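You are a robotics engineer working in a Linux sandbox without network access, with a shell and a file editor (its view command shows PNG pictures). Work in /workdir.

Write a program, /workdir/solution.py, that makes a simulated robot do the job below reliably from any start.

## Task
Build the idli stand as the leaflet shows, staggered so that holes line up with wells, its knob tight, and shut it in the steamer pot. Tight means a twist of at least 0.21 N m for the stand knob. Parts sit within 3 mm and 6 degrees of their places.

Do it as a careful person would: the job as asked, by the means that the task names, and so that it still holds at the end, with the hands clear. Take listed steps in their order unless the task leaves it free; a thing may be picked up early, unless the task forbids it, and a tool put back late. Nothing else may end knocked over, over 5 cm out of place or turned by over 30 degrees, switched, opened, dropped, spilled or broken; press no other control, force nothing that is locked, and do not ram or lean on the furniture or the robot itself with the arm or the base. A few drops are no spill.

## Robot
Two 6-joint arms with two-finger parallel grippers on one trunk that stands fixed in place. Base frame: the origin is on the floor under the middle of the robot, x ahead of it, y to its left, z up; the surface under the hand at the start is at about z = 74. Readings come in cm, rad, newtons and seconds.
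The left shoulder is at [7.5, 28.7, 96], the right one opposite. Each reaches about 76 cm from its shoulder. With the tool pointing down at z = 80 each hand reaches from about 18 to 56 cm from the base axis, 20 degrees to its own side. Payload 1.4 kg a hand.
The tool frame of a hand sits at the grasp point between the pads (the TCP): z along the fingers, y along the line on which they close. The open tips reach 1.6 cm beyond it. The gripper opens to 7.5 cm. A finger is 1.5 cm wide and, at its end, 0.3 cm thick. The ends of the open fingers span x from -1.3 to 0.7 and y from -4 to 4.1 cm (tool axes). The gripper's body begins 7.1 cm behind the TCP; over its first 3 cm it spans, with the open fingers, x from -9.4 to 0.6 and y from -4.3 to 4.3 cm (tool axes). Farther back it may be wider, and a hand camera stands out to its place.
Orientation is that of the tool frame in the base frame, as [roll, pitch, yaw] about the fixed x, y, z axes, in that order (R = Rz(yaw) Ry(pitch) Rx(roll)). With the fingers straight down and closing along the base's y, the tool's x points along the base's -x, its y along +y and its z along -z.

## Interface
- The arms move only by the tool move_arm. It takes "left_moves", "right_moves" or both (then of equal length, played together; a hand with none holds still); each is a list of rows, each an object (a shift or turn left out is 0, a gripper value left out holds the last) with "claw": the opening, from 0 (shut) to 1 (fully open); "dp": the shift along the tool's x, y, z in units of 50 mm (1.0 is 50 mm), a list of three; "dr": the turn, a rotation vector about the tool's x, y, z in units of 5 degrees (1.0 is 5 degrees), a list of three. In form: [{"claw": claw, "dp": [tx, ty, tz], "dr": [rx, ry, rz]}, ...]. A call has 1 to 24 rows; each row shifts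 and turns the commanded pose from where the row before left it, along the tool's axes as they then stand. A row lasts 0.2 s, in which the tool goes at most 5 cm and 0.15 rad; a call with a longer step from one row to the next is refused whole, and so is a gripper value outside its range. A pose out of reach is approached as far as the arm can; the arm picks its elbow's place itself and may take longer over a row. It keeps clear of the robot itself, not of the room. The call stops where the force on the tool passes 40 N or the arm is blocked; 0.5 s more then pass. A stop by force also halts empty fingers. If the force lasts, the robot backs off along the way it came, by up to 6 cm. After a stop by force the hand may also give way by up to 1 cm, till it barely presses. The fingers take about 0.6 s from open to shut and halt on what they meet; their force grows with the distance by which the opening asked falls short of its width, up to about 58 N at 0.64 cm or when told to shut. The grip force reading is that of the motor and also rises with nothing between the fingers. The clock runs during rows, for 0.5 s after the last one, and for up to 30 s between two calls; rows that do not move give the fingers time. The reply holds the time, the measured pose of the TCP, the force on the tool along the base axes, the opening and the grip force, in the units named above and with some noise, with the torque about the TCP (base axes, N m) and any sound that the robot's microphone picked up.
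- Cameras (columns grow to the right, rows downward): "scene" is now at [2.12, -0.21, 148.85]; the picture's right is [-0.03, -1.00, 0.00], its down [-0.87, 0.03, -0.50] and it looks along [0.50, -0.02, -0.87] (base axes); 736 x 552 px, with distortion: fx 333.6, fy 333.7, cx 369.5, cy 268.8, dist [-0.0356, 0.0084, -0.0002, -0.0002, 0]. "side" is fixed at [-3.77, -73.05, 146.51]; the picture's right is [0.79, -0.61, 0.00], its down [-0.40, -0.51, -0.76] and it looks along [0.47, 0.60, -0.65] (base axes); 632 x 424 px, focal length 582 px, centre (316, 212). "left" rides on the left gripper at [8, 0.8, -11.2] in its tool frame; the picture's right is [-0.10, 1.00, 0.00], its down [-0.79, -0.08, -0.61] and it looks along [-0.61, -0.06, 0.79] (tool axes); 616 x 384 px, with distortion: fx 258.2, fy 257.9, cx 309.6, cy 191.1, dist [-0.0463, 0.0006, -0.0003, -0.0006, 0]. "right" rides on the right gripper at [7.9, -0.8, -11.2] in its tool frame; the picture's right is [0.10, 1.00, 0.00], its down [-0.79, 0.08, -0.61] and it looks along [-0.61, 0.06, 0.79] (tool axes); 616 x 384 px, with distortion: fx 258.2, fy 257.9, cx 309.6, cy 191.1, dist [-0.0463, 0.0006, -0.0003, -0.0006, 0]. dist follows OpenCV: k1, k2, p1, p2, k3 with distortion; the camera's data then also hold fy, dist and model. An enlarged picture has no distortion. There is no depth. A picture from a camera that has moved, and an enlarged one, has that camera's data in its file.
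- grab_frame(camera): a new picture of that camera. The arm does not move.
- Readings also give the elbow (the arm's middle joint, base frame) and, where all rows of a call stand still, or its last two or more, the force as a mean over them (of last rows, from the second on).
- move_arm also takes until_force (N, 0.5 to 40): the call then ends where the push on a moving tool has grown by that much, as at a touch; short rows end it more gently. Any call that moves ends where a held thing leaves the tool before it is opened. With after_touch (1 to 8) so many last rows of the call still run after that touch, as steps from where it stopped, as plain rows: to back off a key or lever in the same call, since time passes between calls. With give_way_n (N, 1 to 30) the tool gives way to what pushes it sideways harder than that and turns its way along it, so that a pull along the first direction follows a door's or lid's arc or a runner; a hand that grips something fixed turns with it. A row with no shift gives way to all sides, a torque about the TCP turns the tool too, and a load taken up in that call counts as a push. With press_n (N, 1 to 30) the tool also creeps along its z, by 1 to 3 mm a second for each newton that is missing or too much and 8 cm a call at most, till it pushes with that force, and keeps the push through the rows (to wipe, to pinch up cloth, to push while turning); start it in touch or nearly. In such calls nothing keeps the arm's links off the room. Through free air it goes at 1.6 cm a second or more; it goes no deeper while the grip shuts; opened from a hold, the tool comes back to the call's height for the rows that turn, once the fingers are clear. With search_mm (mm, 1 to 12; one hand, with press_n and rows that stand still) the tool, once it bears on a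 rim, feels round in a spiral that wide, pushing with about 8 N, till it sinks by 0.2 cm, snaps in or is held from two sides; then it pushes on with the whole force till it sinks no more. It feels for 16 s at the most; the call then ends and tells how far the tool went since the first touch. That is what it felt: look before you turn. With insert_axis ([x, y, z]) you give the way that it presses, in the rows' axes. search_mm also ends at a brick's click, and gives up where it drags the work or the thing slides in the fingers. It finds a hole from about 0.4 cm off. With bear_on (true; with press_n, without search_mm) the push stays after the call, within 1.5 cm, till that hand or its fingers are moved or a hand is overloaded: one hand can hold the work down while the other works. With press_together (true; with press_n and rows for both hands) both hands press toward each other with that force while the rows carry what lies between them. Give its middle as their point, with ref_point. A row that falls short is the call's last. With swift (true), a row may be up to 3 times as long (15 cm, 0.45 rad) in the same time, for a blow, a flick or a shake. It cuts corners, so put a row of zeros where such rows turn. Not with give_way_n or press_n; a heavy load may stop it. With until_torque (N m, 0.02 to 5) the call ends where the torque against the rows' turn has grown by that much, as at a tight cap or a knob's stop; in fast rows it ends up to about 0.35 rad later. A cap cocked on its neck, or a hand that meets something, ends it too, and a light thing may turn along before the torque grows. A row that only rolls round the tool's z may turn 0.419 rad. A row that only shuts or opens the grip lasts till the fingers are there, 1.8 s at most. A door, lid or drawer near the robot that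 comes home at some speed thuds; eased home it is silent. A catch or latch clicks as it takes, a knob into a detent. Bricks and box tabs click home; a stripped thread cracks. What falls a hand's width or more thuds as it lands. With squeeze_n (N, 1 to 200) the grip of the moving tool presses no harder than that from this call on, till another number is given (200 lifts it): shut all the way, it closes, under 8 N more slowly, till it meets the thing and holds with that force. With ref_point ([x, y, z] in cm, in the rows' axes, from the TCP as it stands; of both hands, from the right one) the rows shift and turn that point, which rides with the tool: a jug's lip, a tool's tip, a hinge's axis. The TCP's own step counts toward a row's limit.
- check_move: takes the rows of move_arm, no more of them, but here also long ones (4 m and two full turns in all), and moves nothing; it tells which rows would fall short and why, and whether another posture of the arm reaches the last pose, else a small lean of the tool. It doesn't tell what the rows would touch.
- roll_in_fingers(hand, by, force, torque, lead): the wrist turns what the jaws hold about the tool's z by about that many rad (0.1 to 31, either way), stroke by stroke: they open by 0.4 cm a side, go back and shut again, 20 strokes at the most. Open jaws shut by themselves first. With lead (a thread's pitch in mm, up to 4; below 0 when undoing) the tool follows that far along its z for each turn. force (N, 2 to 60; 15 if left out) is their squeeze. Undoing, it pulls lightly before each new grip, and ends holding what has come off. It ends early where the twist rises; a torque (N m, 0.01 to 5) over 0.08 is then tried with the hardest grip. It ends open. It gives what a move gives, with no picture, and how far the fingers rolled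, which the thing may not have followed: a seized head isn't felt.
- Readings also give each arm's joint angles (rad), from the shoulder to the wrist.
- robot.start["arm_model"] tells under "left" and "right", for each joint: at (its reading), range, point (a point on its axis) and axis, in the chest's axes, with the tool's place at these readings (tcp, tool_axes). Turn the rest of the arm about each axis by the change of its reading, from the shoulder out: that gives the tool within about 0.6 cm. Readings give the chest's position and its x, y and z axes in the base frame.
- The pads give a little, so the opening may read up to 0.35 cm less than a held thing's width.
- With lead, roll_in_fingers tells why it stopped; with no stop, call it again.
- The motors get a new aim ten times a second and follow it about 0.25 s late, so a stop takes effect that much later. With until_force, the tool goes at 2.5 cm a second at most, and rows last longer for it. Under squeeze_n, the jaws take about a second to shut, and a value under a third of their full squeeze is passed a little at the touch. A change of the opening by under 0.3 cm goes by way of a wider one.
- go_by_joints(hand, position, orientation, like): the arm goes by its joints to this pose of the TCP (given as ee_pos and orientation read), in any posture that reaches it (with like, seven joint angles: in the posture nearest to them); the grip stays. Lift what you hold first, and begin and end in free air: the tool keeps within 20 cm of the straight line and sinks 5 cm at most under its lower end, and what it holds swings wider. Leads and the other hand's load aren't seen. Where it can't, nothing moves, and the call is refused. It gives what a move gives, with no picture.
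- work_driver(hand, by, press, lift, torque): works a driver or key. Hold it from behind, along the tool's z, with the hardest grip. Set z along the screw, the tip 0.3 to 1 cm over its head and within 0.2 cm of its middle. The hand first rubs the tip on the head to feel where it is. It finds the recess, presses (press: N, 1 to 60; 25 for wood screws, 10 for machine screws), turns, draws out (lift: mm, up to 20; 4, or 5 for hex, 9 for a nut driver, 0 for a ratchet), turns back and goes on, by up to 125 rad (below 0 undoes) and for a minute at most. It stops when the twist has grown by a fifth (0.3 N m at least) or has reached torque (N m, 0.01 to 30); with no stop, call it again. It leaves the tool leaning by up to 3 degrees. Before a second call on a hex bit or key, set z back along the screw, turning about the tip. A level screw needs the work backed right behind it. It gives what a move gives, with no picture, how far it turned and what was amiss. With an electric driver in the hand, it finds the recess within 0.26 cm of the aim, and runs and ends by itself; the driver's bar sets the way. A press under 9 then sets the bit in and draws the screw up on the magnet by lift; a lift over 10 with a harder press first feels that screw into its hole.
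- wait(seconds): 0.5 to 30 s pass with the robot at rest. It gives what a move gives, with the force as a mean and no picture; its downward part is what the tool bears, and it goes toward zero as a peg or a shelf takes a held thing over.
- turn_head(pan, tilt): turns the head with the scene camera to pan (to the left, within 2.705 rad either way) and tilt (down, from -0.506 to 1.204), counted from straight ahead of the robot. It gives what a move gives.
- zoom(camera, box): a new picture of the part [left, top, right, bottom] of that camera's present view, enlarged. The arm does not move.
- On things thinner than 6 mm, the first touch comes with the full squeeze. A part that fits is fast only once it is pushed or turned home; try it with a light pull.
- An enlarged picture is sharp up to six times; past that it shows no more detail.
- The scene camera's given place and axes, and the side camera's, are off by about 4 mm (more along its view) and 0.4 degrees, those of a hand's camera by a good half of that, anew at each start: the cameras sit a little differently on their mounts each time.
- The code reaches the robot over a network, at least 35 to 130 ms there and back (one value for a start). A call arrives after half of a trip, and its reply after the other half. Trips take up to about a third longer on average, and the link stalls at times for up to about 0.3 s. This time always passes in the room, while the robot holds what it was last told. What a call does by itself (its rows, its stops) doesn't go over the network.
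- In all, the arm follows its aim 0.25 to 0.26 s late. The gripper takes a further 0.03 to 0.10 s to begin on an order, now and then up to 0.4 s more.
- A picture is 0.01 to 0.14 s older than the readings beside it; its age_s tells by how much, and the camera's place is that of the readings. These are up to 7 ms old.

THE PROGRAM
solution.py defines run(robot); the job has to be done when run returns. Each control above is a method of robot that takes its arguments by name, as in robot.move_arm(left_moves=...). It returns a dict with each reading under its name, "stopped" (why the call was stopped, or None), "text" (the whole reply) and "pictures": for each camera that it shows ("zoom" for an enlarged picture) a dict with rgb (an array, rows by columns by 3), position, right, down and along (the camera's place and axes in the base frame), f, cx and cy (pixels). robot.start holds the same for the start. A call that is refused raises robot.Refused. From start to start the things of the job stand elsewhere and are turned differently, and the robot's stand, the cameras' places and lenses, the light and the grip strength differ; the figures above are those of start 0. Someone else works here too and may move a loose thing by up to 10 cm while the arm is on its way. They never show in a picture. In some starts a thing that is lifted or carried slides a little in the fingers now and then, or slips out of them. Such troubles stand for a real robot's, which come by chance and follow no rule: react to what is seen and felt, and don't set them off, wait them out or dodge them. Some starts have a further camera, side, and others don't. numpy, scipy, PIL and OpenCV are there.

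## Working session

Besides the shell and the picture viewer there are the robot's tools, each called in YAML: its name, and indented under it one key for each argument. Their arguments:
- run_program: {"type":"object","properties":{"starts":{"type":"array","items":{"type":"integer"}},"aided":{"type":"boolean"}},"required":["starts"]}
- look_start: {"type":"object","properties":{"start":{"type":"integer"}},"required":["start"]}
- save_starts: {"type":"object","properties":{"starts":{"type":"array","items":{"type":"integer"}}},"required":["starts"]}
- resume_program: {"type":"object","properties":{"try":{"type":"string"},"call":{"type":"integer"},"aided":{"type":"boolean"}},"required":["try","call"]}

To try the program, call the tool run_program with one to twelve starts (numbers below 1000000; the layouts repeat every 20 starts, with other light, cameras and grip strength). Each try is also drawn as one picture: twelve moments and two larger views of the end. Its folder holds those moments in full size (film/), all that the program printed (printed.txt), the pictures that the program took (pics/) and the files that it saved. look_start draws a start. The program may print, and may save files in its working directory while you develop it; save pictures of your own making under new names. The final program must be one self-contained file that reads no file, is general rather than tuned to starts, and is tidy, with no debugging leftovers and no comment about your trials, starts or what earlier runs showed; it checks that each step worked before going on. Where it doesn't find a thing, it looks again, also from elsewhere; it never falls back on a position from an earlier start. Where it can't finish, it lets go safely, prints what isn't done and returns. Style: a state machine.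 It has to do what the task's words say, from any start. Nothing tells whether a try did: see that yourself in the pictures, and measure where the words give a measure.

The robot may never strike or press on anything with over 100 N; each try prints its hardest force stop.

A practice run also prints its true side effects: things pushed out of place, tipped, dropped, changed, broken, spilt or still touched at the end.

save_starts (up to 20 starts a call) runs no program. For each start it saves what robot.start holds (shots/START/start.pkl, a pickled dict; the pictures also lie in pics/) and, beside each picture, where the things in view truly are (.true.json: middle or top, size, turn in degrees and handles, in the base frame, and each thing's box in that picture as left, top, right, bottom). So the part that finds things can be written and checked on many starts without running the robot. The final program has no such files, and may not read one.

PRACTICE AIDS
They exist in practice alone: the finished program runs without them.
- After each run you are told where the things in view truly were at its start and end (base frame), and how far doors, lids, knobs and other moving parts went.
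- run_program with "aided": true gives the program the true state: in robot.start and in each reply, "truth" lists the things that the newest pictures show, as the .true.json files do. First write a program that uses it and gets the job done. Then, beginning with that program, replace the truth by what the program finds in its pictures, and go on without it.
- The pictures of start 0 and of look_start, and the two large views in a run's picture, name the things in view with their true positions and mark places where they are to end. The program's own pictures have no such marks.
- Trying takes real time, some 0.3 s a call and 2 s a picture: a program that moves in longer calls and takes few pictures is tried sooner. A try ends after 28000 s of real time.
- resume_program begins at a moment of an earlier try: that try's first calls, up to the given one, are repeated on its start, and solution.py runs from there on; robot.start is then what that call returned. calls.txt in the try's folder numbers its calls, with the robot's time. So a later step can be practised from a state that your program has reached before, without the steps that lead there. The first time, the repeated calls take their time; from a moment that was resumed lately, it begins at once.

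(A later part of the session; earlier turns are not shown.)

run_program:
  starts: [142,143,144,148,150,151,152,155,156,157,159,173]

```text
start 142: the program ran to its end; ended at 796 s after 631 calls; force stops 0; side effects: none; picture: runs/026_start142/film.png
truly, at the start (base frame, cm): idli stand middle [47.9, -14.3, 82.1], turned 173.0 degrees; spacer sleeve middle [24.0, -8.5, 75.0], turned 149.0 degrees; idli plate middle [32.1, 24.4, 75.5], turned -92.0 degrees; spacer sleeve middle [25.9, -19.0, 75.0], turned 74.0 degrees; idli plate middle [31.4, 6.3, 75.5], turned -67.0 degrees; spacer sleeve middle [35.5, -10.8, 75.0], turned 166.0 degrees; idli plate middle [57.2, 30.5, 75.4], turned -98.0 degrees; spacer sleeve middle [38.3, -6.2, 75.0], turned -99.0 degrees; idli plate middle [49.5, 5.6, 75.5], turned -82.0 degrees; steamer pot middle [49.7, -37.0, 81.8], turned -45.0 degrees; steamer lid middle [33.2, -50.5, 77.8], turned -90.0 degrees; stand knob middle [37.6, -18.6, 75.6], turned 156.0 degrees; orange tray middle [28.2, -30.3, 74.5], turned -92.0 degrees; teal tray middle [40.8, 15.0, 74.5], turned -92.0 degrees; leaflet middle [72.1, -14.1, 87.3], turned -89.0 degrees
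truly, at the end (base frame, cm): idli stand middle [49.7, -36.8, 82.5], turned -148.0 degrees; spacer sleeve middle [49.7, -36.9, 83.6], turned 127.0 degrees; idli plate middle [49.7, -36.9, 84.7], turned -49.0 degrees; spacer sleeve middle [49.7, -36.9, 86.9], turned 58.0 degrees; idli plate middle [49.7, -36.8, 78.1], turned -48.0 degrees; spacer sleeve middle [49.7, -36.9, 80.3], turned -153.0 degrees; idli plate middle [49.6, -36.8, 88.0], turned -110.0 degrees; spacer sleeve middle [49.7, -36.9, 77.0], turned -76.0 degrees; idli plate middle [49.7, -36.9, 81.4], turned 11.0 degrees; steamer pot middle [49.7, -37.0, 81.8], turned -45.0 degrees; steamer lid middle [49.6, -37.0, 92.6], turned -48.0 degrees; stand knob middle [49.7, -36.8, 90.8], turned 171.0 degrees; orange tray middle [28.2, -30.3, 74.5], turned -92.0 degrees
The stand is built, its knob is tight and it is shut in the pot.

start 143: the program ran to its end; ended at 1022 s after 900 calls; force stops 0; side effects: none; picture: runs/026_start143/film.png
truly, at the start (base frame, cm): idli stand middle [47.3, 3.8, 82.1], turned 5.0 degrees; spacer sleeve middle [37.6, -10.6, 75.0], turned -61.0 degrees; idli plate middle [46.9, 40.0, 75.5], turned -91.0 degrees; spacer sleeve middle [36.1, -22.2, 75.0], turned 161.0 degrees; idli plate middle [46.6, 21.9, 75.5], turned -66.0 degrees; spacer sleeve middle [60.0, 2.3, 75.0], turned -139.0 degrees; idli plate middle [65.0, 39.6, 75.5], turned -131.0 degrees; spacer sleeve middle [43.8, -25.4, 75.0], turned 113.0 degrees; idli plate middle [64.7, 21.6, 75.5], turned -81.0 degrees; steamer pot middle [64.7, -22.0, 81.8], turned -45.0 degrees; steamer lid middle [47.6, -33.8, 78.4], turned -90.0 degrees; stand knob middle [37.2, 3.9, 75.6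], turned 168.0 degrees; orange tray middle [44.7, -13.5, 74.5], turned -90.0 degrees; teal tray middle [55.8, 30.8, 74.5], turned -91.0 degrees
truly, at the end (base frame, cm): idli stand middle [65.0, -22.0, 82.5], turned 47.0 degrees; spacer sleeve middle [64.9, -22.1, 80.3], turned -1.0 degrees; idli plate middle [64.9, -22.1, 78.1], turned -96.0 degrees; spacer sleeve middle [65.0, -22.0, 83.6], turned -133.0 degrees; idli plate middle [64.9, -22.0, 81.4], turned -37.0 degrees; spacer sleeve middle [65.0, -22.1, 77.0], turned -92.0 degrees; idli plate middle [64.9, -22.0, 88.0], turned -158.0 degrees; spacer sleeve middle [65.0, -22.0, 86.9], turned -172.0 degrees; idli plate middle [64.9, -22.0, 84.7], turned -98.0 degrees; steamer pot middle [64.7, -22.0, 81.8], turned -45.0 degrees; steamer lid middle [64.8, -22.0, 92.6], turned -32.0 degrees; stand knob middle [65.0, -22.0, 90.8], turned 137.0 degrees
The stand is built, its knob is tight and it is shut in the pot.

start 144: the program ran to its end; ended at 794 s after 712 calls; force stops 0; side effects: none; picture: runs/026_start144/film.png
truly, at the start (base frame, cm): idli stand middle [44.1, -4.9, 82.1], turned -90.0 degrees; spacer sleeve middle [56.1, -3.8, 75.0], turned -36.0 degrees; idli plate middle [31.0, 31.9, 75.5], turned -90.0 degrees; spacer sleeve middle [33.6, -5.7, 75.0], turned 133.0 degrees; idli plate middle [31.0, 13.8, 75.5], turned -65.0 degrees; spacer sleeve middle [27.9, -31.4, 75.0], turned -114.0 degrees; idli plate middle [49.1, 31.9, 75.5], turned -130.0 degrees; idli plate middle [49.1, 13.8, 75.5], turned -80.0 degrees; steamer pot middle [49.7, -27.0, 81.8], turned -45.0 degrees; steamer lid middle [33.2, -40.5, 77.8], turned -90.0 degrees; stand knob middle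 [23.4, -8.9, 75.6], turned 53.0 degrees; orange tray middle [29.7, -18.5, 74.5], turned -90.0 degrees; teal tray middle [40.1, 22.9, 74.5], turned -90.0 degrees; leaflet middle [72.4, -2.7, 87.3], turned -87.0 degrees
truly, at the end (base frame, cm): idli stand middle [49.5, -27.0, 82.5], turned -174.0 degrees; spacer sleeve middle [49.5, -27.0, 80.3], turned -129.0 degrees; idli plate middle [49.6, -26.9, 88.0], turned 112.0 degrees; spacer sleeve middle [49.5, -27.1, 77.0], turned 18.0 degrees; idli plate middle [49.5, -26.9, 78.1], turned 174.0 degrees; spacer sleeve middle [49.5, -27.0, 86.9], turned -129.0 degrees; idli plate middle [49.6, -27.0, 81.4], turned 113.0 degrees; idli plate middle [49.6, -26.9, 84.7], turned 173.0 degrees; steamer pot middle [49.7, -27.0, 81.8], turned -45.0 degrees; steamer lid middle [49.7, -26.9, 92.6], turned -66.0 degrees; stand knob middle [49.5, -27.0, 90.8], turned -35.0 degrees; orange tray middle [29.7, -18.5, 74.5], turned -90.0 degrees
The stand is built, its knob is tight and it is shut in the pot.

start 148: the program ran to its end; ended at 611 s after 595 calls; force stops 0; side effects: none; picture: runs/026_start148/film.png
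truly, at the start (base frame, cm): idli stand middle [39.0, -7.3, 82.1], turned -8.0 degrees; spacer sleeve middle [19.8, -8.4, 75.0], turned 18.0 degrees; idli plate middle [26.3, 30.5, 75.5], turned -91.0 degrees; spacer sleeve middle [23.1, -14.1, 75.0], turned -50.0 degrees; idli plate middle [25.9, 12.4, 75.5], turned -66.0 degrees; spacer sleeve middle [49.9, -9.9, 75.0], turned 154.0 degrees; idli plate middle [44.4, 30.2, 75.5], turned -131.0 degrees; spacer sleeve middle [24.9, -30.8, 75.4], turned -79.0 degrees; idli plate middle [44.0, 12.1, 75.5], turned -81.0 degrees; steamer pot middle [44.7, -32.0, 81.8], turned -45.0 degrees; steamer lid middle [28.2, -45.5, 77.8], turned -90.0 degrees; stand knob middle [27.6, -1.6, 75.6], turned 161.0 degrees; teal tray middle [35.1, 21.3, 74.5], turned -91.0 degrees; orange tray middle [23.3, -23.6, 74.5], turned -95.0 degrees; leaflet middle [67.0, -7.1, 87.3], turned -90.0 degrees
truly, at the end (base frame, cm): idli stand middle [38.9, -7.0, 82.1], turned -8.0 degrees; spacer sleeve middle [19.8, -8.4, 75.0], turned 18.0 degrees; idli plate middle [26.3, 30.5, 75.5], turned -91.0 degrees; spacer sleeve middle [38.9, -7.1, 79.9], turned -24.0 degrees; idli plate middle [38.8, -7.1, 84.3], turned -73.0 degrees; spacer sleeve middle [38.9, -7.0, 76.6], turned 162.0 degrees; idli plate middle [38.9, -7.0, 81.0], turned 107.0 degrees; spacer sleeve middle [38.9, -7.1, 83.2], turned -126.0 degrees; idli plate middle [38.9, -7.0, 77.7], turned -73.0 degrees; steamer pot middle [44.7, -32.0, 81.8], turned -45.0 degrees; steamer lid middle [30.9, -47.8, 77.8], turned -77.0 degrees; stand knob middle [27.6, -1.6, 75.6], turned 161.0 degrees; orange tray middle [23.3, -23.6, 74.5], turned -95.0 degrees; teal tray middle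 [35.1, 21.3, 74.5], turned -91.0 degrees
Looking again: the plate has slipped out of the fingers.
Looking again: the left arm was stopped: out of reach.
Looking again: the next part can't be found or reached.
Looking again: the next part can't be found or reached.
Looking again: the next part can't be found or reached.
Not done: stacking the spacers and plates, tightening the knob, setting the stand in the pot, shutting the pot.

start 150: the program ran to its end; ended at 815 s after 614 calls; force stops 0; side effects: none; picture: runs/026_start150/film.png
truly, at the start (base frame, cm): idli stand middle [49.3, -1.7, 82.1], turned -84.0 degrees; spacer sleeve middle [28.1, -25.5, 75.0], turned 114.0 degrees; idli plate middle [35.9, 34.8, 75.5], turned -88.0 degrees; spacer sleeve middle [33.2, 3.0, 75.0], turned -136.0 degrees; idli plate middle [36.6, 16.8, 75.5], turned -63.0 degrees; spacer sleeve middle [31.8, -6.3, 75.0], turned -102.0 degrees; idli plate middle [54.0, 35.5, 75.5], turned -128.0 degrees; spacer sleeve middle [35.8, -1.4, 75.0], turned -179.0 degrees; idli plate middle [54.7, 17.4, 75.5], turned -78.0 degrees; steamer pot middle [54.7, -27.0, 81.8], turned -45.0 degrees; steamer lid middle [38.2, -40.5, 77.8], turned -90.0 degrees; stand knob middle [31.5, -32.0, 75.6], turned 126.0 degrees; orange tray middle [34.7, -18.5, 74.5], turned -90.0 degrees; teal tray middle [45.3, 26.1, 74.5], turned -88.0 degrees; paste cup middle [74.7, 26.5, 77.6], turned -90.0 degrees
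truly, at the end (base frame, cm): idli stand middle [54.7, -27.1, 82.5], turned 167.0 degrees; spacer sleeve middle [54.6, -27.1, 86.9], turned -36.0 degrees; idli plate middle [54.7, -27.0, 88.0], turned 88.0 degrees; spacer sleeve middle [54.7, -27.1, 80.3], turned 123.0 degrees; idli plate middle [54.7, -27.0, 84.7], turned 149.0 degrees; spacer sleeve middle [54.7, -27.1, 77.0], turned 167.0 degrees; idli plate middle [54.6, -27.0, 81.4], turned 89.0 degrees; spacer sleeve middle [54.6, -27.1, 83.6], turned 82.0 degrees; idli plate middle [54.7, -27.1, 78.1], turned 151.0 degrees; steamer pot middle [54.7, -27.0, 81.8], turned -45.0 degrees; steamer lid middle [54.6, -26.9, 92.6], turned -68.0 degrees; stand knob middle [54.7, -27.1, 90.8], turned 77.0 degrees
The stand is built, its knob is tight and it is shut in the pot.

start 151: the program ran to its end; ended at 765 s after 632 calls; force stops 0; side effects: none; picture: runs/026_start151/film.png
truly, at the start (base frame, cm): idli stand middle [46.9, -9.9, 82.1], turned 171.0 degrees; spacer sleeve middle [25.4, -9.9, 75.0], turned -8.0 degrees; idli plate middle [25.3, 26.1, 75.5], turned -86.0 degrees; spacer sleeve middle [36.0, -9.6, 75.0], turned 152.0 degrees; idli plate middle [26.4, 8.0, 75.5], turned -61.0 degrees; spacer sleeve middle [32.4, -11.1, 75.0], turned 104.0 degrees; idli plate middle [45.8, 28.9, 75.5], turned 91.0 degrees; spacer sleeve middle [24.6, -5.4, 75.0], turned -13.0 degrees; idli plate middle [44.5, 9.1, 75.5], turned -76.0 degrees; steamer pot middle [44.7, -37.0, 81.8], turned -45.0 degrees; steamer lid middle [28.2, -50.5, 77.8], turned -90.0 degrees; stand knob middle [35.4, -18.6, 75.6], turned 20.0 degrees; orange tray middle [24.5, -25.6, 74.5], turned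 -90.0 degrees; teal tray middle [34.9, 17.6, 74.5], turned -86.0 degrees; leaflet middle [67.1, -13.0, 87.3], turned -88.0 degrees; paste cup middle [64.7, 16.5, 77.6], turned -90.0 degrees
truly, at the end (base frame, cm): idli stand middle [44.7, -36.8, 82.5], turned -155.0 degrees; spacer sleeve middle [44.7, -36.9, 86.9], turned -26.0 degrees; idli plate middle [44.6, -36.9, 88.0], turned -36.0 degrees; spacer sleeve middle [44.7, -36.8, 77.0], turned 175.0 degrees; idli plate middle [44.7, -36.9, 78.1], turned -94.0 degrees; spacer sleeve middle [44.7, -36.9, 80.3], turned 113.0 degrees; idli plate middle [44.6, -36.9, 84.7], turned 25.0 degrees; spacer sleeve middle [44.7, -36.9, 83.6], turned -39.0 degrees; idli plate middle [44.7, -36.9, 81.4], turned -34.0 degrees; steamer pot middle [44.7, -37.0, 81.8], turned -45.0 degrees; steamer lid middle [44.7, -36.9, 92.6], turned -27.0 degrees; stand knob middle [44.7, -36.8, 90.8], turned 19.0 degrees; orange tray middle [24.5, -25.6, 74.5], turned -90.0 degrees
Looking again: the plate is not where it was.
The stand is built, its knob is tight and it is shut in the pot.

start 152: the program ran to its end; ended at 802 s after 694 calls; force stops 0; side effects: none; picture: runs/026_start152/film.png
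truly, at the start (base frame, cm): idli stand middle [35.5, 8.7, 82.1], turned 83.0 degrees; spacer sleeve middle [33.7, -20.6, 75.0], turned 26.0 degrees; idli plate middle [37.9, 45.3, 75.5], turned -91.0 degrees; spacer sleeve middle [26.2, 5.7, 75.0], turned 74.0 degrees; idli plate middle [37.7, 27.2, 75.5], turned -66.0 degrees; spacer sleeve middle [26.4, -5.9, 75.0], turned 161.0 degrees; idli plate middle [56.0, 45.1, 75.5], turned -131.0 degrees; spacer sleeve middle [54.3, 2.3, 75.0], turned -155.0 degrees; idli plate middle [55.8, 27.0, 75.5], turned -81.0 degrees; steamer pot middle [54.7, -17.0, 81.8], turned -45.0 degrees; steamer lid middle [37.6, -29.0, 78.4], turned -93.0 degrees; stand knob middle [26.4, 1.7, 75.6], turned -1.0 degrees; orange tray middle [34.7, -8.5, 74.5], turned -90.0 degrees; teal tray middle [46.8, 36.2, 74.5], turned -91.0 degrees
truly, at the end (base frame, cm): idli stand middle [54.6, -17.1, 82.5], turned -14.0 degrees; spacer sleeve middle [54.6, -17.1, 83.6], turned -40.0 degrees; idli plate middle [54.6, -17.1, 81.4], turned 92.0 degrees; spacer sleeve middle [54.6, -17.0, 77.0], turned 34.0 degrees; idli plate middle [54.6, -17.1, 84.7], turned 152.0 degrees; spacer sleeve middle [54.6, -17.1, 80.3], turned 107.0 degrees; idli plate middle [54.7, -17.0, 78.1], turned 33.0 degrees; spacer sleeve middle [54.6, -17.1, 86.9], turned 130.0 degrees; idli plate middle [54.6, -17.1, 88.0], turned 91.0 degrees; steamer pot middle [54.7, -17.0, 81.8], turned -45.0 degrees; steamer lid middle [54.7, -16.9, 92.6], turned -67.0 degrees; stand knob middle [54.6, -17.1, 90.8], turned -174.0 degrees; teal tray middle [46.8, 36.2, 74.5], turned -91.0 degrees
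The stand is built, its knob is tight and it is shut in the pot.

start 155: the program ran to its end; ended at 841 s after 674 calls; force stops 0; side effects: none; picture: runs/026_start155/film.png
truly, at the start (base frame, cm): idli stand middle [39.9, -11.8, 82.1], turned 173.0 degrees; spacer sleeve middle [19.7, -9.4, 75.0], turned -114.0 degrees; idli plate middle [25.0, 24.4, 75.5], turned -90.0 degrees; spacer sleeve middle [48.8, -19.2, 75.0], turned -85.0 degrees; idli plate middle [25.1, 6.3, 75.5], turned -65.0 degrees; spacer sleeve middle [53.1, -15.5, 75.0], turned 144.0 degrees; idli plate middle [43.1, 24.4, 75.5], turned -130.0 degrees; spacer sleeve middle [29.2, -16.3, 75.0], turned -158.0 degrees; idli plate middle [43.2, 6.3, 75.5], turned -80.0 degrees; steamer pot middle [44.7, -37.0, 81.8], turned -45.0 degrees; steamer lid middle [28.2, -50.5, 77.8], turned -90.0 degrees; stand knob middle [22.8, -15.6, 75.6], turned 46.0 degrees; orange tray middle [23.7, -29.9, 74.5], turned -91.0 degrees; teal tray middle [34.1, 15.3, 74.5], turned -90.0 degrees; leaflet middle [67.1, -14.1, 87.3], turned -90.0 degrees; paste cup middle [64.7, 16.5, 77.6], turned -90.0 degrees
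truly, at the end (base frame, cm): idli stand middle [44.5, -37.0, 82.5], turned 71.0 degrees; spacer sleeve middle [44.4, -36.9, 86.9], turned -131.0 degrees; idli plate middle [44.5, -36.9, 88.0], turned 131.0 degrees; spacer sleeve middle [44.5, -37.0, 77.0], turned -176.0 degrees; idli plate middle [44.5, -36.9, 81.4], turned 132.0 degrees; spacer sleeve middle [44.5, -37.0, 80.3], turned 84.0 degrees; idli plate middle [44.5, -36.9, 84.7], turned 71.0 degrees; spacer sleeve middle [44.5, -36.9, 83.6], turned 38.0 degrees; idli plate middle [44.5, -36.9, 78.1], turned -168.0 degrees; steamer pot middle [44.7, -37.0, 81.8], turned -45.0 degrees; steamer lid middle [44.7, -37.0, 92.5], turned -15.0 degrees; stand knob middle [44.5, -37.0, 90.8], turned -49.0 degrees; orange tray middle [23.7, -29.9, 74.5], turned -91.0 degrees
The stand is built, its knob is tight and it is shut in the pot.

start 156: the program ran to its end; ended at 412 s after 381 calls; force stops 0; side effects: none; picture: runs/026_start156/film.png
truly, at the start (base frame, cm): idli stand middle [55.5, 0.4, 82.1], turned -179.0 degrees; spacer sleeve middle [29.8, -29.5, 75.0], turned -35.0 degrees; idli plate middle [35.2, 40.2, 75.5], turned -89.0 degrees; spacer sleeve middle [40.3, -2.5, 75.0], turned -92.0 degrees; idli plate middle [35.5, 22.1, 75.5], turned -64.0 degrees; spacer sleeve middle [41.5, 2.8, 75.0], turned 77.0 degrees; idli plate middle [53.3, 40.5, 75.5], turned -129.0 degrees; spacer sleeve middle [30.4, -18.7, 75.4], turned 150.0 degrees; idli plate middle [53.6, 22.4, 75.5], turned -79.0 degrees; steamer pot middle [54.7, -22.0, 81.8], turned -45.0 degrees; steamer lid middle [37.9, -34.1, 78.4], turned -91.0 degrees; stand knob middle [31.8, 2.2, 75.6],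 turned 173.0 degrees; orange tray middle [34.7, -13.5, 74.5], turned -90.0 degrees; teal tray middle [44.4, 31.3, 74.5], turned -89.0 degrees
truly, at the end (base frame, cm): idli stand middle [55.2, 0.8, 82.1], turned -179.0 degrees; spacer sleeve middle [29.8, -29.5, 75.0], turned -35.0 degrees; idli plate middle [35.2, 40.2, 75.5], turned -89.0 degrees; spacer sleeve middle [55.2, 0.8, 76.6], turned -76.0 degrees; idli plate middle [35.5, 22.1, 75.5], turned -64.0 degrees; spacer sleeve middle [55.2, 0.9, 79.9], turned 79.0 degrees; idli plate middle [55.1, 0.8, 77.7], turned 172.0 degrees; spacer sleeve middle [30.4, -18.7, 75.4], turned 150.0 degrees; idli plate middle [55.1, 0.8, 81.0], turned -128.0 degrees; steamer pot middle [54.7, -22.0, 81.8], turned -45.0 degrees; steamer lid middle [37.9, -34.1, 78.4], turned -91.0 degrees; stand knob middle [31.8, 2.2, 75.6], turned 173.0 degrees; teal tray middle [44.4, 31.3, 74.5], turned -89.0 degrees
Looking again: the spacer is not where it was.
Looking again: the spacer is not where it was.
Looking again: the spacer is not where it was.
Looking again: the spacer is not where it was.
Looking again: the spacer is not where it was.
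Looking again: the spacer is not where it was.
Looking again: the spacer is not where it was.
Looking again: the spacer is not where it was.
Not done: stacking the spacers and plates, tightening the knob, setting the stand in the pot, shutting the pot.

start 157: the program ran to its end; ended at 1300 s after 1365 calls; force stops 0; side effects: idli lid is still touched; picture: runs/026_start157/film.png
truly, at the start (base frame, cm): idli stand middle [47.1, -11.0, 82.1], turned -77.0 degrees; spacer sleeve middle [27.6, -26.1, 75.0], turned 148.0 degrees; idli plate middle [38.1, 27.2, 75.5], turned -91.0 degrees; spacer sleeve middle [33.5, -4.6, 75.0], turned -133.0 degrees; idli plate middle [37.7, 9.1, 75.5], turned -66.0 degrees; spacer sleeve middle [36.6, -9.0, 75.0], turned 144.0 degrees; idli plate middle [56.2, 26.7, 75.5], turned -131.0 degrees; spacer sleeve middle [31.8, -11.6, 75.0], turned 46.0 degrees; idli plate middle [55.7, 8.6, 75.5], turned -81.0 degrees; steamer pot middle [54.7, -37.0, 81.8], turned -45.0 degrees; steamer lid middle [38.2, -50.5, 77.8], turned -90.0 degrees; stand knob middle [26.8, -18.9, 75.6], turned -142.0 degrees; orange tray middle [34.7, -28.5, 74.5], turned -90.0 degrees; teal tray middle [46.9, 17.9, 74.5], turned -91.0 degrees; leaflet middle [76.2, -13.5, 87.3], turned -90.0 degrees
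truly, at the end (base frame, cm): idli stand middle [54.6, -37.0, 82.5], turned 169.0 degrees; spacer sleeve middle [54.6, -37.1, 83.6], turned 2.0 degrees; idli plate middle [54.7, -37.0, 81.4], turned 91.0 degrees; spacer sleeve middle [54.6, -37.0, 77.0], turned 95.0 degrees; idli plate middle [54.6, -37.0, 78.1], turned 152.0 degrees; spacer sleeve middle [54.6, -37.0, 80.3], turned 33.0 degrees; idli plate middle [54.7, -37.0, 84.7], turned 30.0 degrees; spacer sleeve middle [54.6, -37.0, 86.9], turned -79.0 degrees; idli plate middle [54.7, -37.0, 88.0], turned 90.0 degrees; steamer pot middle [54.7, -37.0, 81.8], turned -45.0 degrees; steamer lid middle [55.4, -37.5, 93.2], turned -35.0 degrees; stand knob middle [54.6, -37.0, 90.8], turned 31.0 degrees; orange tray middle [34.7, -28.5, 74.5], turned -90.0 degrees; leaflet middle [76.2, -13.5, 87.3], turned -90.0 degrees; small cooker lid middle [83.2, -53.3, 76.5], turned -90.0 degrees
Looking again: the plate is not where it was.
dev halt

start 159: the program ran to its end; ended at 814 s after 668 calls; force stops 0; side effects: none; picture: runs/026_start159/film.png
truly, at the start (base frame, cm): idli stand middle [47.1, -8.3, 82.1], turned 160.0 degrees; spacer sleeve middle [35.1, -11.3, 75.0], turned 2.0 degrees; idli plate middle [30.2, 29.5, 75.5], turned -88.0 degrees; idli plate middle [30.9, 11.4, 75.5], turned -63.0 degrees; spacer sleeve middle [34.4, -3.9, 75.0], turned -41.0 degrees; idli plate middle [48.3, 30.2, 75.5], turned -128.0 degrees; spacer sleeve middle [29.2, -20.2, 75.4], turned -155.0 degrees; idli plate middle [49.0, 12.1, 75.5], turned -78.0 degrees; steamer pot middle [49.7, -32.0, 81.8], turned -45.0 degrees; steamer lid middle [33.2, -45.5, 77.8], turned -90.0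 degrees; stand knob middle [27.3, -11.5, 75.6], turned 111.0 degrees; orange tray middle [28.6, -24.1, 74.5], turned -91.0 degrees; teal tray middle [39.6, 20.8, 74.5], turned -88.0 degrees
truly, at the end (base frame, cm): idli stand middle [47.5, -27.1, 82.5], turned -146.0 degrees; spacer sleeve middle [47.5, -27.1, 80.3], turned 44.0 degrees; idli plate middle [47.4, -27.1, 88.0], turned 1.0 degrees; idli plate middle [47.5, -27.1, 78.1], turned -57.0 degrees; spacer sleeve middle [47.5, -27.0, 77.0], turned -16.0 degrees; idli plate middle [47.4, -27.1, 81.4], turned -118.0 degrees; spacer sleeve middle [47.4, -27.1, 86.9], turned -123.0 degrees; idli plate middle [47.4, -27.1, 84.7], turned -58.0 degrees; steamer pot middle [47.4, -27.2, 81.8], turned -45.0 degrees; steamer lid middle [47.3, -27.1, 92.6], turned -57.0 degrees; stand knob middle [47.5, -27.1, 90.8], turned 62.0 degrees; orange tray middle [28.6, -24.1, 74.5], turned -91.0 degrees
The stand is built, its knob is tight and it is shut in the pot.

start 173: the program ran to its end; ended at 826 s after 774 calls; force stops 0; side effects: none; picture: runs/026_start173/film.png
truly, at the start (base frame, cm): idli stand middle [48.1, -9.3, 82.1], turned -91.0 degrees; idli plate middle [37.4, 32.1, 75.5], turned -93.0 degrees; spacer sleeve middle [61.1, -10.7, 75.0], turned -146.0 degrees; idli plate middle [36.6, 14.0, 75.5], turned -68.0 degrees; spacer sleeve middle [33.7, -4.6, 75.0], turned -162.0 degrees; idli plate middle [55.8, 38.0, 75.5], turned 101.0 degrees; spacer sleeve middle [38.3, -10.1, 75.0], turned 89.0 degrees; idli plate middle [54.6, 13.1, 75.5], turned -83.0 degrees; steamer pot middle [54.7, -32.0, 81.8], turned -45.0 degrees; steamer lid middle [36.3, -45.1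, 77.8], turned -88.0 degrees; stand knob middle [26.8, -17.7, 75.6], turned 45.0 degrees; orange tray middle [34.7, -23.5, 74.5], turned -90.0 degrees; teal tray middle [46.0, 22.6, 74.5], turned -93.0 degrees
truly, at the end (base frame, cm): idli stand middle [54.7, -31.9, 82.5], turned -58.0 degrees; idli plate middle [54.6, -31.9, 81.4], turned -126.0 degrees; spacer sleeve middle [54.7, -32.0, 77.0], turned -104.0 degrees; idli plate middle [54.7, -32.0, 78.1], turned -65.0 degrees; spacer sleeve middle [54.8, -32.0, 80.3], turned -145.0 degrees; idli plate middle [54.7, -31.9, 88.0], turned 114.0 degrees; spacer sleeve middle [54.7, -31.9, 86.9], turned 142.0 degrees; idli plate middle [54.7, -31.9, 84.7], turned -65.0 degrees; steamer pot middle [54.7, -32.0, 81.8], turned -45.0 degrees; steamer lid middle [54.6, -31.9, 92.6], turned -65.0 degrees; stand knob middle [54.7, -31.9, 90.8], turned -5.0 degrees; orange tray middle [34.7, -23.5, 74.5], turned -90.0 degrees
Looking again: the plate has slipped out of the fingers.
The stand is built, its knob is tight and it is shut in the pot.
```

```bash
cd /workdir; echo ---148; grep -n "slipped" -B3 -A400 runs/026_start148/log.txt | grep -v "fit \|slide\|settle\|bear\|lined\|  rod\|track" | cut -c1-250 | tail -62
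```

```text
---148
426-  ! 476 check_move None ["right hand would fall short: row 16 (row 16: the arm would meet the robot's body; short by 2.7 cm and 0.0 rad; no clear posture reaches the last pose from here; it does with the tool turned by [-0.157, 0.105, 0.175] rad 
427-  ! 477 check_move None ["right hand would fall short: row 15 (row 15: the arm would meet the robot's body; short by 3.0 cm and 0.0 rad; no clear posture reaches the last pose from here; it does with the tool turned by [-0.105, 0.122, 0.209] rad 
428-  ! 478 check_move None ["left hand would fall short: row 15 (row 15: the arm would meet the robot's body; short by 0.8 cm and 0.0 rad; no clear posture reaches the last pose from here; it does with the tool turned by [0.105, 0.157, -0.192] rad a
429-  ! 479 check_move None ["right hand would fall short: row 16 (row 16: the arm would meet the robot's body; short by 2.7 cm and 0.0 rad; no clear posture reaches the last pose from here; it does with the tool turned by [-0.157, 0.105, 0.175] rad 
430-== search call 479 t 487 real 1153 cpu 59
431-    scene tiers 3 top_spacer False covered False plates 1 spacers 1 knob True
432-       plate [39.22 -7.12 84.15] yaw -43 lean 0.1
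433-    scene tiers 3 top_spacer False covered False plates 1 spacers 1 knob True
434-       plate [39.22 -7.12 84.15] yaw -43 lean 0.1
435-    scene tiers 3 top_spacer False covered False plates 1 spacers 1 knob True
436-       plate [39.22 -7.12 84.15] yaw -43 lean 0.1
437-    scene tiers 3 top_spacer False covered False plates 1 spacers 1 knob True
438-       plate [39.22 -7.12 84.15] yaw -43 lean 0.1
439-    scene tiers 3 top_spacer False covered False plates 1 spacers 1 knob True
440-       plate [39.22 -7.12 84.15] yaw -43 lean 0.1
441-    scene tiers 3 top_spacer False covered False plates 1 spacers 1 knob True
442-       plate [39.22 -7.12 84.15] yaw -43 lean 0.1
443-    scene tiers 3 top_spacer False covered False plates 1 spacers 1 knob True
444-       plate [39.22 -7.12 84.15] yaw -43 lean 0.1
445-    scene tiers 3 top_spacer False covered False plates 1 spacers 1 knob True
446-       plate [39.22 -7.12 84.15] yaw -43 lean 0.1
447-    scene tiers 3 top_spacer False covered False plates 1 spacers 1 knob True
448-       plate [39.22 -7.12 84.15] yaw -43 lean 0.1
449-    scene tiers 3 top_spacer False covered False plates 1 spacers 1 knob True
450-       plate [39.22 -7.12 84.15] yaw -43 lean 0.1
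451-    scene tiers 3 top_spacer False covered False plates 1 spacers 1 knob True
452-       plate [39.22 -7.12 84.15] yaw -43 lean 0.1
453-    scene tiers 3 top_spacer False covered False plates 1 spacers 1 knob True
454-       plate [39.22 -7.12 84.15] yaw -43 lean 0.1
455-== recover call 529 t 549 real 1279 cpu 63 the next part can't be found or reached
456-== look call 529 t 549 real 1279 cpu 63
457-    state at call 529
458-    scene tiers 3 top_spacer False covered False plates 1 spacers 1 knob True
459-       plate [39.21 -7.12 84.15] yaw -43 lean 0.1
460-  ! 540 check_move None ["left hand would fall short: row 15 (row 15: the arm would meet the robot's body; short by 1.1 cm and 0.0 rad; no clear posture reaches the last pose from here; it does with the tool turned by [0.105, 0.157, -0.192] rad a
461-  ! 541 check_move None ["right hand would fall short: row 15 (row 15: the arm would meet the robot's body; short by 2.7 cm and 0.0 rad; no clear posture reaches the last pose from here; it does with the tool turned by [-0.105, 0.122, 0.209] rad 
462-  ! 542 check_move None ["right hand would fall short: row 16 (row 16: the arm would meet the robot's body; short by 2.7 cm and 0.0 rad; no clear posture reaches the last pose from here; it does with the tool turned by [-0.157, 0.105, 0.175] rad 
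463-  ! 543 check_move None ["right hand would fall short: row 15 (row 15: the arm would meet the robot's body; short by 2.7 cm and 0.0 rad; no clear posture reaches the last pose from here; it does with the tool turned by [-0.105, 0.122, 0.209] rad 
464-  ! 544 check_move None ["left hand would fall short: row 15 (row 15: the arm would meet the robot's body; short by 1.1 cm and 0.0 rad; no clear posture reaches the last pose from here; it does with the tool turned by [0.105, 0.157, -0.192] rad a
465-  ! 545 check_move None ["right hand would fall short: row 16 (row 16: the arm would meet the robot's body; short by 2.7 cm and 0.0 rad; no clear posture reaches the last pose from here; it does with the tool turned by [-0.157, 0.105, 0.175] rad 
466-== search call 545 t 549 real 1306 cpu 66
467-    scene tiers 3 top_spacer False covered False plates 1 spacers 1 knob True
468-       plate [39.21 -7.12 84.15] yaw -43 lean 0.1
469-    scene tiers 3 top_spacer False covered False plates 1 spacers 1 knob True
470-       plate [39.21 -7.12 84.15] yaw -43 lean 0.1
471-    scene tiers 3 top_spacer False covered False plates 1 spacers 1 knob True
472-       plate [39.21 -7.12 84.15] yaw -43 lean 0.1
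473-    scene tiers 3 top_spacer False covered False plates 1 spacers 1 knob True
474-       plate [39.21 -7.12 84.15] yaw -43 lean 0.1
475-    scene tiers 3 top_spacer False covered False plates 1 spacers 1 knob True
476-       plate [39.21 -7.12 84.15] yaw -43 lean 0.1
477-    scene tiers 3 top_spacer False covered False plates 1 spacers 1 knob True
478-       plate [39.21 -7.12 84.15] yaw -43 lean 0.1
479-    scene tiers 3 top_spacer False covered False plates 1 spacers 1 knob True
480-       plate [39.21 -7.12 84.15] yaw -43 lean 0.1
481-    scene tiers 3 top_spacer False covered False plates 1 spacers 1 knob True
482-       plate [39.21 -7.12 84.15] yaw -43 lean 0.1
483-    scene tiers 3 top_spacer False covered False plates 1 spacers 1 knob True
484-       plate [39.21 -7.12 84.15] yaw -43 lean 0.1
485-    scene tiers 3 top_spacer False covered False plates 1 spacers 1 knob True
486-       plate [39.21 -7.12 84.15] yaw -43 lean 0.1
487-    scene tiers 3 top_spacer False covered False plates 1 spacers 1 knob True
```

```bash
cd /workdir && echo ---156; grep -n "not where it was" -B8 -A0 runs/026_start156/log.txt | cut -c1-200 | head -34; echo ---157; awk '/== cover/{f=1} f{print}' runs/026_start157/log.txt | grep -v "slide\|settle\|fit " | cut -c1-170 | head -70
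```

```text
---156
196-== look call 216 t 231 real 545 cpu 26
197-    state at call 217
198-    scene tiers 2 top_spacer False covered False plates 2 spacers 2 knob True
199-       plate [54.8   0.96 80.87] yaw 22 lean 0.1
200-== pick call 231 t 236 real 578 cpu 29
201-    spacer [ 30.24 -18.69  74.2 ] left [ 54.24 -63.52  75.3   -0.    32.98] -> thread
202-    settle 233 [ 29.95 -18.63  78.61] lag [ 0.21  0.09 -0.31  0.06 -0.02 -0.31] F [0.4 0.5 0.9] T [0.08 0.04 0.03] trim [0. 0. 0.]
203-      fit SPACER.handle pic 234 moved [-0.18 -0.23 -0.27] lean 0.0 yaw -0 share 0.30
204:== recover call 234 t 248 real 587 cpu 29 the spacer is not where it was
--
207-== look call 235 t 249 real 588 cpu 29
208-    state at call 237
209-    scene tiers 2 top_spacer False covered False plates 2 spacers 2 knob True
210-       plate [54.8   0.96 80.88] yaw 22 lean 0.1
211-== pick call 251 t 257 real 621 cpu 31
212-    spacer [ 30.24 -18.69  74.2 ] left [ 54.34 -63.5   75.3  -15.02  39.99] -> thread
213-    settle 254 [ 30.53 -18.39  78.12] lag [-0.3  -0.24  0.18 -0.45 -0.04 -0.37] F [-2.8  4.8  0. ] T [-0.01 -0.02  0.  ] trim [ 0.25  0.11 -0.39]
214-      fit SPACER.handle pic 255 moved [-0.5   0.23 -0.71] lean 0.1 yaw -0 share 0.30
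215:== recover call 255 t 270 real 634 cpu 31 the spacer is not where it was
--
218-== look call 256 t 271 real 636 cpu 31
219-    state at call 258
220-    scene tiers 2 top_spacer False covered False plates 2 spacers 2 knob True
221-       plate [54.81  0.96 80.86] yaw 22 lean 0.1
222-== pick call 271 t 279 real 672 cpu 34
223-    spacer [ 30.23 -18.7   74.2 ] left [ 54.24 -63.48  75.3  -15.04  32.99] -> thread
224-    settle 274 [ 30.4  -18.61  78.47] lag [-0.2   0.07 -0.18  0.17  0.2  -0.02] F [-0.5 -0.9  0.1] T [0.01 0.   0.02] trim [ 0.34  0.33 -0.18]
225-      fit SPACER.handle pic 275 moved [-0.58  0.48 -0.48] lean 0.0 yaw 0 share 0.16
226:== recover call 275 t 292 real 684 cpu 34 the spacer is not where it was
--
229-== look call 276 t 293 real 685 cpu 34
230-    state at call 278
231-    scene tiers 2 top_spacer False covered False plates 2 spacers 2 knob True
232-       plate [54.8   0.96 80.87] yaw 22 lean 0.1
---157
== cover call 1112 t 1096 real 3092 cpu 137
    track True [ 55.3  -36.53  93.19] yaw 12 lean 0.3 
    track True [ 55.39 -37.08  93.2 ] yaw 12 lean 0.1 
    track True [ 54.93 -36.74  90.58] yaw 12 lean 1.3 
    track True [ 55.38 -36.97  90.13] yaw 12 lean 0.2 
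    bear -1.5 1133 [ 56.31 -38.15  95.1 ] lag [-0.52  0.38 -0.98  1.5   1.59 -0.11] F [3.4 0.4 6.9] T [-0.39  0.28 -0.07]
    bear 0.0 1135 [ 56.29 -38.13  95.1 ] lag [-0.5   0.36 -0.98  1.9   1.51 -0.52] F [6.4 0.5 5.2] T [-0.39  0.27 -0.11]
    release 1136 opening 4.67 [ 55.87 -37.79  94.12] lag [-0.09  0.02  0.    0.1  -0.   -0.29] F [1.8 1.  0.7] T [-0.07 -0.01  0.02]
== look call 1137 t 1127 real 3171 cpu 138
    state at call 1138
    scene tiers 0 top_spacer False covered False plates 0 spacers 0 knob False
    fallen? [('lid', '[ 55.41 -37.14  90.11] yaw -0 lean 5.9')]
== pick call 1158 t 1131 real 3210 cpu 144
    lid [ 55.41 -37.14  90.11] right [49.3  -7.86 96.07 -0.5  45.18] -> cover
    sight lid [ 56.28 -38.16  89.  ] off [ 0.87 -1.02 -1.11] 
    grip 1163 opening 3.10 [ 55.76 -37.69  94.88] lag [ 0.07  0.04  0.08  0.39 -0.03  0.18] F [-0.9  0.6  1.5] T [-0.13  0.02 -0.01]
    bear 2.2 1164 [ 55.83 -37.71  95.02] lag [-0.    0.06 -0.07  0.32  0.09  0.05] F [ 1.5  0.1 -1.3] T [-0.04  0.05 -0.02]
== look call 1164 t 1147 real 3230 cpu 144
    state at call 1166
    scene tiers 0 top_spacer False covered False plates 0 spacers 0 knob False
       pot [ 55.43 -37.02  73.99] yaw -0 lean 0.1
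== cover call 1185 t 1154 real 3269 cpu 146
    track True [ 55.26 -36.36  93.59] yaw 15 lean 0.1 
    track True [ 55.47 -37.03  93.46] yaw 15 lean 0.2 
    track True [ 55.41 -37.03  90.3 ] yaw 15 lean 0.6 
    bear -1.5 1198 [ 56.26 -37.81  95.16] lag [-0.64 -0.   -0.91  0.8   1.92 -0.23] F [ 3.1 -1.1  5.8] T [-0.28  0.13  0.07]
    bear 0.0 1200 [ 56.24 -37.92  95.11] lag [-0.62  0.11 -0.86  0.71  2.14 -0.54] F [-3.4  1.7  0.2] T [-0.28 -0.06  0.07]
    release 1201 opening 4.69 [ 55.9  -37.85  94.68] lag [-0.28  0.04 -0.43  0.57  1.32 -0.09] F [-1.5  0.3  0.1] T [-0.01 -0.11  0.07]
== look call 1202 t 1181 real 3332 cpu 146
    state at call 1203
    scene tiers 0 top_spacer False covered True plates 0 spacers 0 knob False
       lid [ 55.93 -37.47  88.86] yaw 0 lean 3.0
== pick call 1223 t 1184 real 3365 cpu 149
    lid [ 55.93 -37.47  88.86] right [50.06 -8.29 94.84 -0.26 35.41] -> cover
    sight lid [ 56.01 -37.71  89.03] off [ 0.08 -0.24  0.17] 
    grip 1228 opening 3.05 [ 55.49 -37.5   94.93] lag [ 0.1   0.1   0.08  0.34 -0.16  0.09] F [1.1 0.5 2.7] T [-0.13  0.13 -0.06]
    bear 2.2 1229 [ 55.48 -37.48  95.04] lag [ 0.1   0.08 -0.03  0.42 -0.34  0.15] F [-8.3  1.8 -4.9] T [-0.02 -0.03  0.  ]
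== look call 1229 t 1197 real 3377 cpu 149
    state at call 1231
    scene tiers 0 top_spacer False covered False plates 0 spacers 0 knob False
== cover call 1249 t 1202 real 3409 cpu 151
    track True [ 55.68 -36.47  93.04] yaw 15 lean 0.9 
    track True [ 55.38 -36.89  93.58] yaw 15 lean 0.9 
    track True [ 55.32 -37.02  90.31] yaw 15 lean 0.6 
    track True [ 55.43 -36.99  90.55] yaw 15 lean 0.6 
    bear -1.5 1267 [ 55.66 -37.93  95.29] lag [-0.36  0.15 -0.93  0.44  1.47  0.06] F [1.3 0.7 6.4] T [-0.41  0.15 -0.04]
    bear 0.0 1269 [ 55.81 -37.93  95.18] lag [-0.51  0.15 -0.82  0.8   1.52 -0.31] F [-3.5  0.7  0.7] T [-0.21 -0.06  0.  ]
    release 1270 opening 4.67 [ 55.58 -37.79  94.89] lag [-0.28  0.01 -0.53  0.36  0.88 -0.03] F [-1.6 -0.2  0.5] T [-0.01 -0.07 -0.01]
== look call 1271 t 1233 real 3484 cpu 152
    state at call 1272
    scene tiers 0 top_spacer False covered True plates 0 spacers 0 knob False
       lid [ 55.37 -37.01  89.08] yaw 0 lean 2.0
== pick call 1293 t 1237 real 3513 cpu 154
    lid [ 55.37 -37.01  89.08] right [49.57 -8.01 95.08 -0.08 41.95] -> cover
    sight lid [ 55.84 -37.85  88.99] off [ 0.48 -0.84 -0.09] 
    grip 1299 opening 3.08 [ 55.68 -37.59  94.84] lag [-0.07 -0.03  0.15  0.11 -0.06 -0.16] F [2.2 0.4 1.7] T [-0.14  0.1  -0.01]
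    bear 2.2 1300 [ 55.71 -37.6   95.  ] lag [-0.1  -0.02 -0.02  0.04  0.17 -0.01] F [ 5.3 -0.3 -1.3] T [-0.01  0.05 -0.01]
== look call 1300 t 1251 real 3534 cpu 154
    state at call 1302
    scene tiers 0 top_spacer False covered False plates 0 spacers 0 knob True
       knob [ 37.56 -65.86  74.2 ] yaw -0 lean 0.0
== cover call 1320 t 1256 real 3569 cpu 157
    track True [ 55.31 -36.49  93.39] yaw 15 lean 1.3 
    track True [ 55.35 -36.91  93.31] yaw 15 lean 0.7 
    track True [ 55.46 -37.03  90.36] yaw 15 lean 0.8 
    bear -1.5 1331 [ 56.34 -37.94  95.05] lag [-0.65  0.14 -0.9   0.93  1.99 -0.47] F [ 4.8 -0.3  7.4] T [-0.25  0.08  0.  ]
    bear 0.0 1333 [ 56.4  -37.86  95.09] lag [-0.71  0.06 -0.94  0.81  2.2  -0.49] F [-3.2  0.3 -0.4] T [-0.22 -0.04  0.07]
    release 1334 opening 4.68 [ 56.14 -37.9   94.82] lag [-0.45  0.1  -0.67  0.54  1.54 -0.55] F [-1.3  0.5  2.7] T [-0.07 -0.11  0.05]
== look call 1335 t 1281 real 3610 cpu 157
    state at call 1336
```

```bash
cd /workdir && grep -v "slide\|settle\|fit \|bear\|lined\|  rod\|grip\|release\|turn\|cal \|state at\|== look\|== screw\|sight plate" runs/026_start157/log.txt | cut -c1-130 | awk 'NR<=16 || /== pick call 4[5-9][0-9]/{f=1} NR==17{f=0} f{print}' | head -130
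```

```text
== begin call 0 t 0 real 0 cpu 1
    scene tiers 0 top_spacer False covered False plates 4 spacers 3 knob True
       stand [ 47.32 -10.84  73.89] yaw 0 lean 1.8
       pot [ 55.64 -36.91  73.17] yaw 0 lean 0.2
       lid [ 38.89 -50.23  73.67] yaw 0 lean 0.5
       knob [ 27.25 -18.65  74.2 ] yaw -0 lean 0.0
       spacer [ 28.08 -25.72  74.2 ] yaw 0 lean 0.0
       spacer [36.84 -8.86 74.2 ] yaw -0 lean 0.0
       spacer [33.83 -4.56 74.2 ] yaw -0 lean 0.0
       plate [56.43  8.69 74.73] yaw -51 lean 0.1
       plate [56.78 26.77 74.75] yaw 19 lean 0.1
       plate [38.71 27.12 74.68] yaw -61 lean 0.2
       plate [38.37  9.05 74.64] yaw -36 lean 0.1
    scene tiers 0 top_spacer False covered False plates 4 spacers 3 knob True
       pot [ 55.43 -37.    73.99] yaw 0 lean 0.1
       plate [56.65 26.66 75.36] yaw 19 lean 0.1
== pick call 454 t 356 real 1018 cpu 57
    plate [56.65 26.66 75.36] left [50.68 -3.81 75.76 30.04 39.95] -> thread
== thread call 460 t 373 real 1036 cpu 57
    track True [ 47.77 -10.96  93.5 ] yaw -62 lean 0.2 
    track True [ 47.65 -11.16  93.46] yaw -63 lean 0.2 
    track True [ 47.59 -11.11  93.4 ] yaw -62 lean 0.1 
    track True [ 47.51 -11.05  93.34] yaw -62 lean 0.2 
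    slip_on True [ 0.07 -0.06 -1.28]
    scene tiers 3 top_spacer False covered False plates 1 spacers 0 knob True
       plate [ 47.4  -11.11  84.23] yaw 57 lean 0.1
== search call 500 t 400 real 1125 cpu 61
    scene tiers 3 top_spacer False covered False plates 1 spacers 0 knob True
       plate [ 47.4  -11.11  84.23] yaw 57 lean 0.1
    scene tiers 3 top_spacer False covered False plates 1 spacers 0 knob True
       plate [ 47.4  -11.11  84.23] yaw 57 lean 0.1
    scene tiers 3 top_spacer False covered False plates 1 spacers 0 knob True
       plate [ 47.4  -11.11  84.23] yaw 57 lean 0.1
    scene tiers 3 top_spacer False covered False plates 1 spacers 0 knob True
       plate [ 47.4  -11.11  84.23] yaw 57 lean 0.1
    scene tiers 3 top_spacer False covered False plates 1 spacers 1 knob True
       plate [ 47.4  -11.11  84.23] yaw 57 lean 0.1
       spacer [ 32.3  -12.26  74.19] yaw 0 lean 0.1
== pick call 535 t 432 real 1204 cpu 66
    spacer [ 32.3  -12.26  74.19] right [31.55 34.03 75.29 -0.   32.95] -> thread
    sight spacer [ 32.43 -11.78  73.86] off [ 0.13  0.48 -0.33] 
== thread call 540 t 442 real 1216 cpu 66
    track True [ 47.31 -10.9   92.38] yaw -10 lean 0.2 
    track True [ 47.47 -11.27  92.42] yaw -10 lean 0.1 
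    track True [ 47.44 -11.44  92.4 ] yaw -10 lean 0.2 
    slip_on True [ 0.1   0.   -1.47]
    scene tiers 3 top_spacer True covered False plates 1 spacers 0 knob True
       plate [ 47.4  -11.11  84.22] yaw 57 lean 0.1
== pick call 570 t 462 real 1288 cpu 69
    plate [56.31  8.58 75.37] left [ 54.6  -23.11  75.77  30.04  39.98] -> thread
== thread call 577 t 477 real 1304 cpu 69
    track True [ 47.51 -11.1   93.48] yaw -122 lean 0.5 
    track True [ 47.28 -11.18  93.28] yaw -123 lean 0.0 
    track True [ 47.34 -11.17  93.51] yaw -123 lean 0.2 
    track True [ 47.4  -11.12  93.55] yaw -123 lean 0.3 
    slip_on True [ 0.09 -0.07 -1.16]
    scene tiers 4 top_spacer False covered False plates 0 spacers 0 knob True
       plate [ 47.43 -11.06  87.49] yaw -3 lean 0.1
== pick call 613 t 502 real 1397 cpu 72
    knob [ 27.42 -19.01  74.2 ] right [23.83 26.86 75.9  30.32 24.99] -> thread
    sight knob [ 27.5  -19.16  73.81] off [ 0.08 -0.15 -0.39] 
== thread call 620 t 518 real 1418 cpu 72
    track True [ 47.4  -10.92  92.56] yaw -32 lean 0.6 
    track True [ 47.47 -11.22  92.4 ] yaw -32 lean 0.2 
    track True [ 47.36 -11.49  92.47] yaw -32 lean 0.4 
    slip_on True [ 0.12  0.04 -0.97]
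    scene tiers 4 top_spacer False covered False plates 0 spacers 0 knob False
       plate [ 47.45 -11.13  87.49] yaw -3 lean 0.2
       knob [ 47.44 -11.15  89.28] yaw 0 lean 0.0
== reach_knob call 648 t 542 real 1504 cpu 74
== recover call 740 t 766 real 2123 cpu 78 the plate is not where it was
    scene tiers 4 top_spacer False covered False plates 0 spacers 0 knob False
       plate [ 47.83 -11.66  87.5 ] yaw -57 lean 0.1
       knob [ 47.83 -11.65  88.74] yaw -0 lean 0.0
== reach_knob call 753 t 778 real 2154 cpu 79
== tighten call 765 t 806 real 2206 cpu 79
    scene tiers 4 top_spacer False covered False plates 0 spacers 0 knob False
       plate [ 47.83 -11.61  87.47] yaw 33 lean 0.1
== pick call 792 t 830 real 2293 cpu 81
    built stand [ 47.81 -11.61  88.8 ] right [45.67 23.75 90.7   0.   46.  ] -> put_in_pot
    sight built stand [ 47.91 -11.94  88.58] off [ 0.1  -0.33 -0.22] 
== put_in_pot call 799 t 844 real 2317 cpu 81
    track True [ 55.51 -36.4  106.49] yaw 1 lean 0.4 
    track True [ 55.33 -36.99 106.36] yaw 1 lean 0.2 
    track True [ 55.49 -37.12  89.72] yaw 1 lean 0.3 
    track True [ 55.59 -36.9   89.67] yaw 1 lean 0.1 
    track True [ 55.56 -37.    89.7 ] yaw 1 lean 0.2 
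    scene tiers 0 top_spacer False covered False plates 0 spacers 0 knob False
== search call 861 t 880 real 2486 cpu 96
    scene tiers 0 top_spacer False covered False plates 0 spacers 0 knob False
    scene tiers 0 top_spacer False covered False plates 0 spacers 0 knob False
    scene tiers 4 top_spacer False covered False plates 0 spacers 0 knob False
       stand [ 54.99 -37.64  74.4 ] yaw 0 lean 0.0
       plate [ 55.41 -37.48  87.48] yaw 1 lean 0.9
       knob [ 55.05 -37.59  89.04] yaw 0 lean 0.0
== pick call 890 t 916 real 2540 cpu 99
    built stand [ 54.99 -37.64  89.2 ] right [49.58 -8.86 91.1   0.   46.  ] -> put_in_pot
    sight built stand [ 55.47 -37.4   88.87] off [ 0.48  0.24 -0.33] 
== put_in_pot call 897 t 927 real 2565 cpu 99
    track True [ 55.51 -36.7   89.75] yaw 1 lean 0.4 
    track True [ 55.46 -36.77  89.7 ] yaw 1 lean 0.1 
    track True [ 55.63 -36.99  89.74] yaw 1 lean 0.1 
    track True [ 55.52 -36.99  89.66] yaw 0 lean 0.2 
    scene tiers 0 top_spacer False covered False plates 0 spacers 0 knob False
== search call 953 t 951 real 2728 cpu 115
    scene tiers 0 top_spacer False covered False plates 0 spacers 0 knob False
    scene tiers 0 top_spacer False covered False plates 0 spacers 0 knob False
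    scene tiers 4 top_spacer False covered False plates 0 spacers 0 knob False
       stand [ 54.75 -37.74  74.4 ] yaw 0 lean 0.0
       plate [ 55.15 -37.59  87.5 ] yaw 0 lean 0.8
       knob [ 54.8  -37.7   89.05] yaw 0 lean 0.0
== pick call 985 t 989 real 2779 cpu 118
    built stand [ 54.75 -37.74  89.2 ] right [49.35 -9.02 91.1   0.   46.  ] -> put_in_pot
    sight built stand [ 55.19 -37.53  88.88] off [ 0.44  0.21 -0.32] 
== put_in_pot call 992 t 1001 real 2804 cpu 118
    track True [ 55.59 -36.71  89.81] yaw 0 lean 0.8 
    track True [ 55.47 -36.95  89.71] yaw 0 lean 0.2 
    track True [ 55.55 -36.99  89.72] yaw 0 lean 0.2 
    scene tiers 0 top_spacer False covered False plates 0 spacers 0 knob False
== search call 1041 t 1017 real 2928 cpu 132
    scene tiers 0 top_spacer False covered False plates 0 spacers 0 knob False
    scene tiers 0 top_spacer False covered False plates 0 spacers 0 knob False
    scene tiers 4 top_spacer False covered False plates 0 spacers 0 knob False
       stand [ 54.88 -37.6   74.4 ] yaw 0 lean 0.0
       plate [ 55.27 -37.45  87.51] yaw 0 lean 0.9
       knob [ 54.89 -37.58  89.09] yaw 0 lean 0.0
== pick call 1070 t 1054 real 2976 cpu 135
    built stand [ 54.88 -37.6   89.2 ] right [49.46 -8.84 91.1   0.   46.  ] -> put_in_pot
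    sight built stand [ 55.31 -37.19  88.88] off [ 0.43  0.41 -0.32] 
== put_in_pot call 1076 t 1063 real 2997 cpu 135
```

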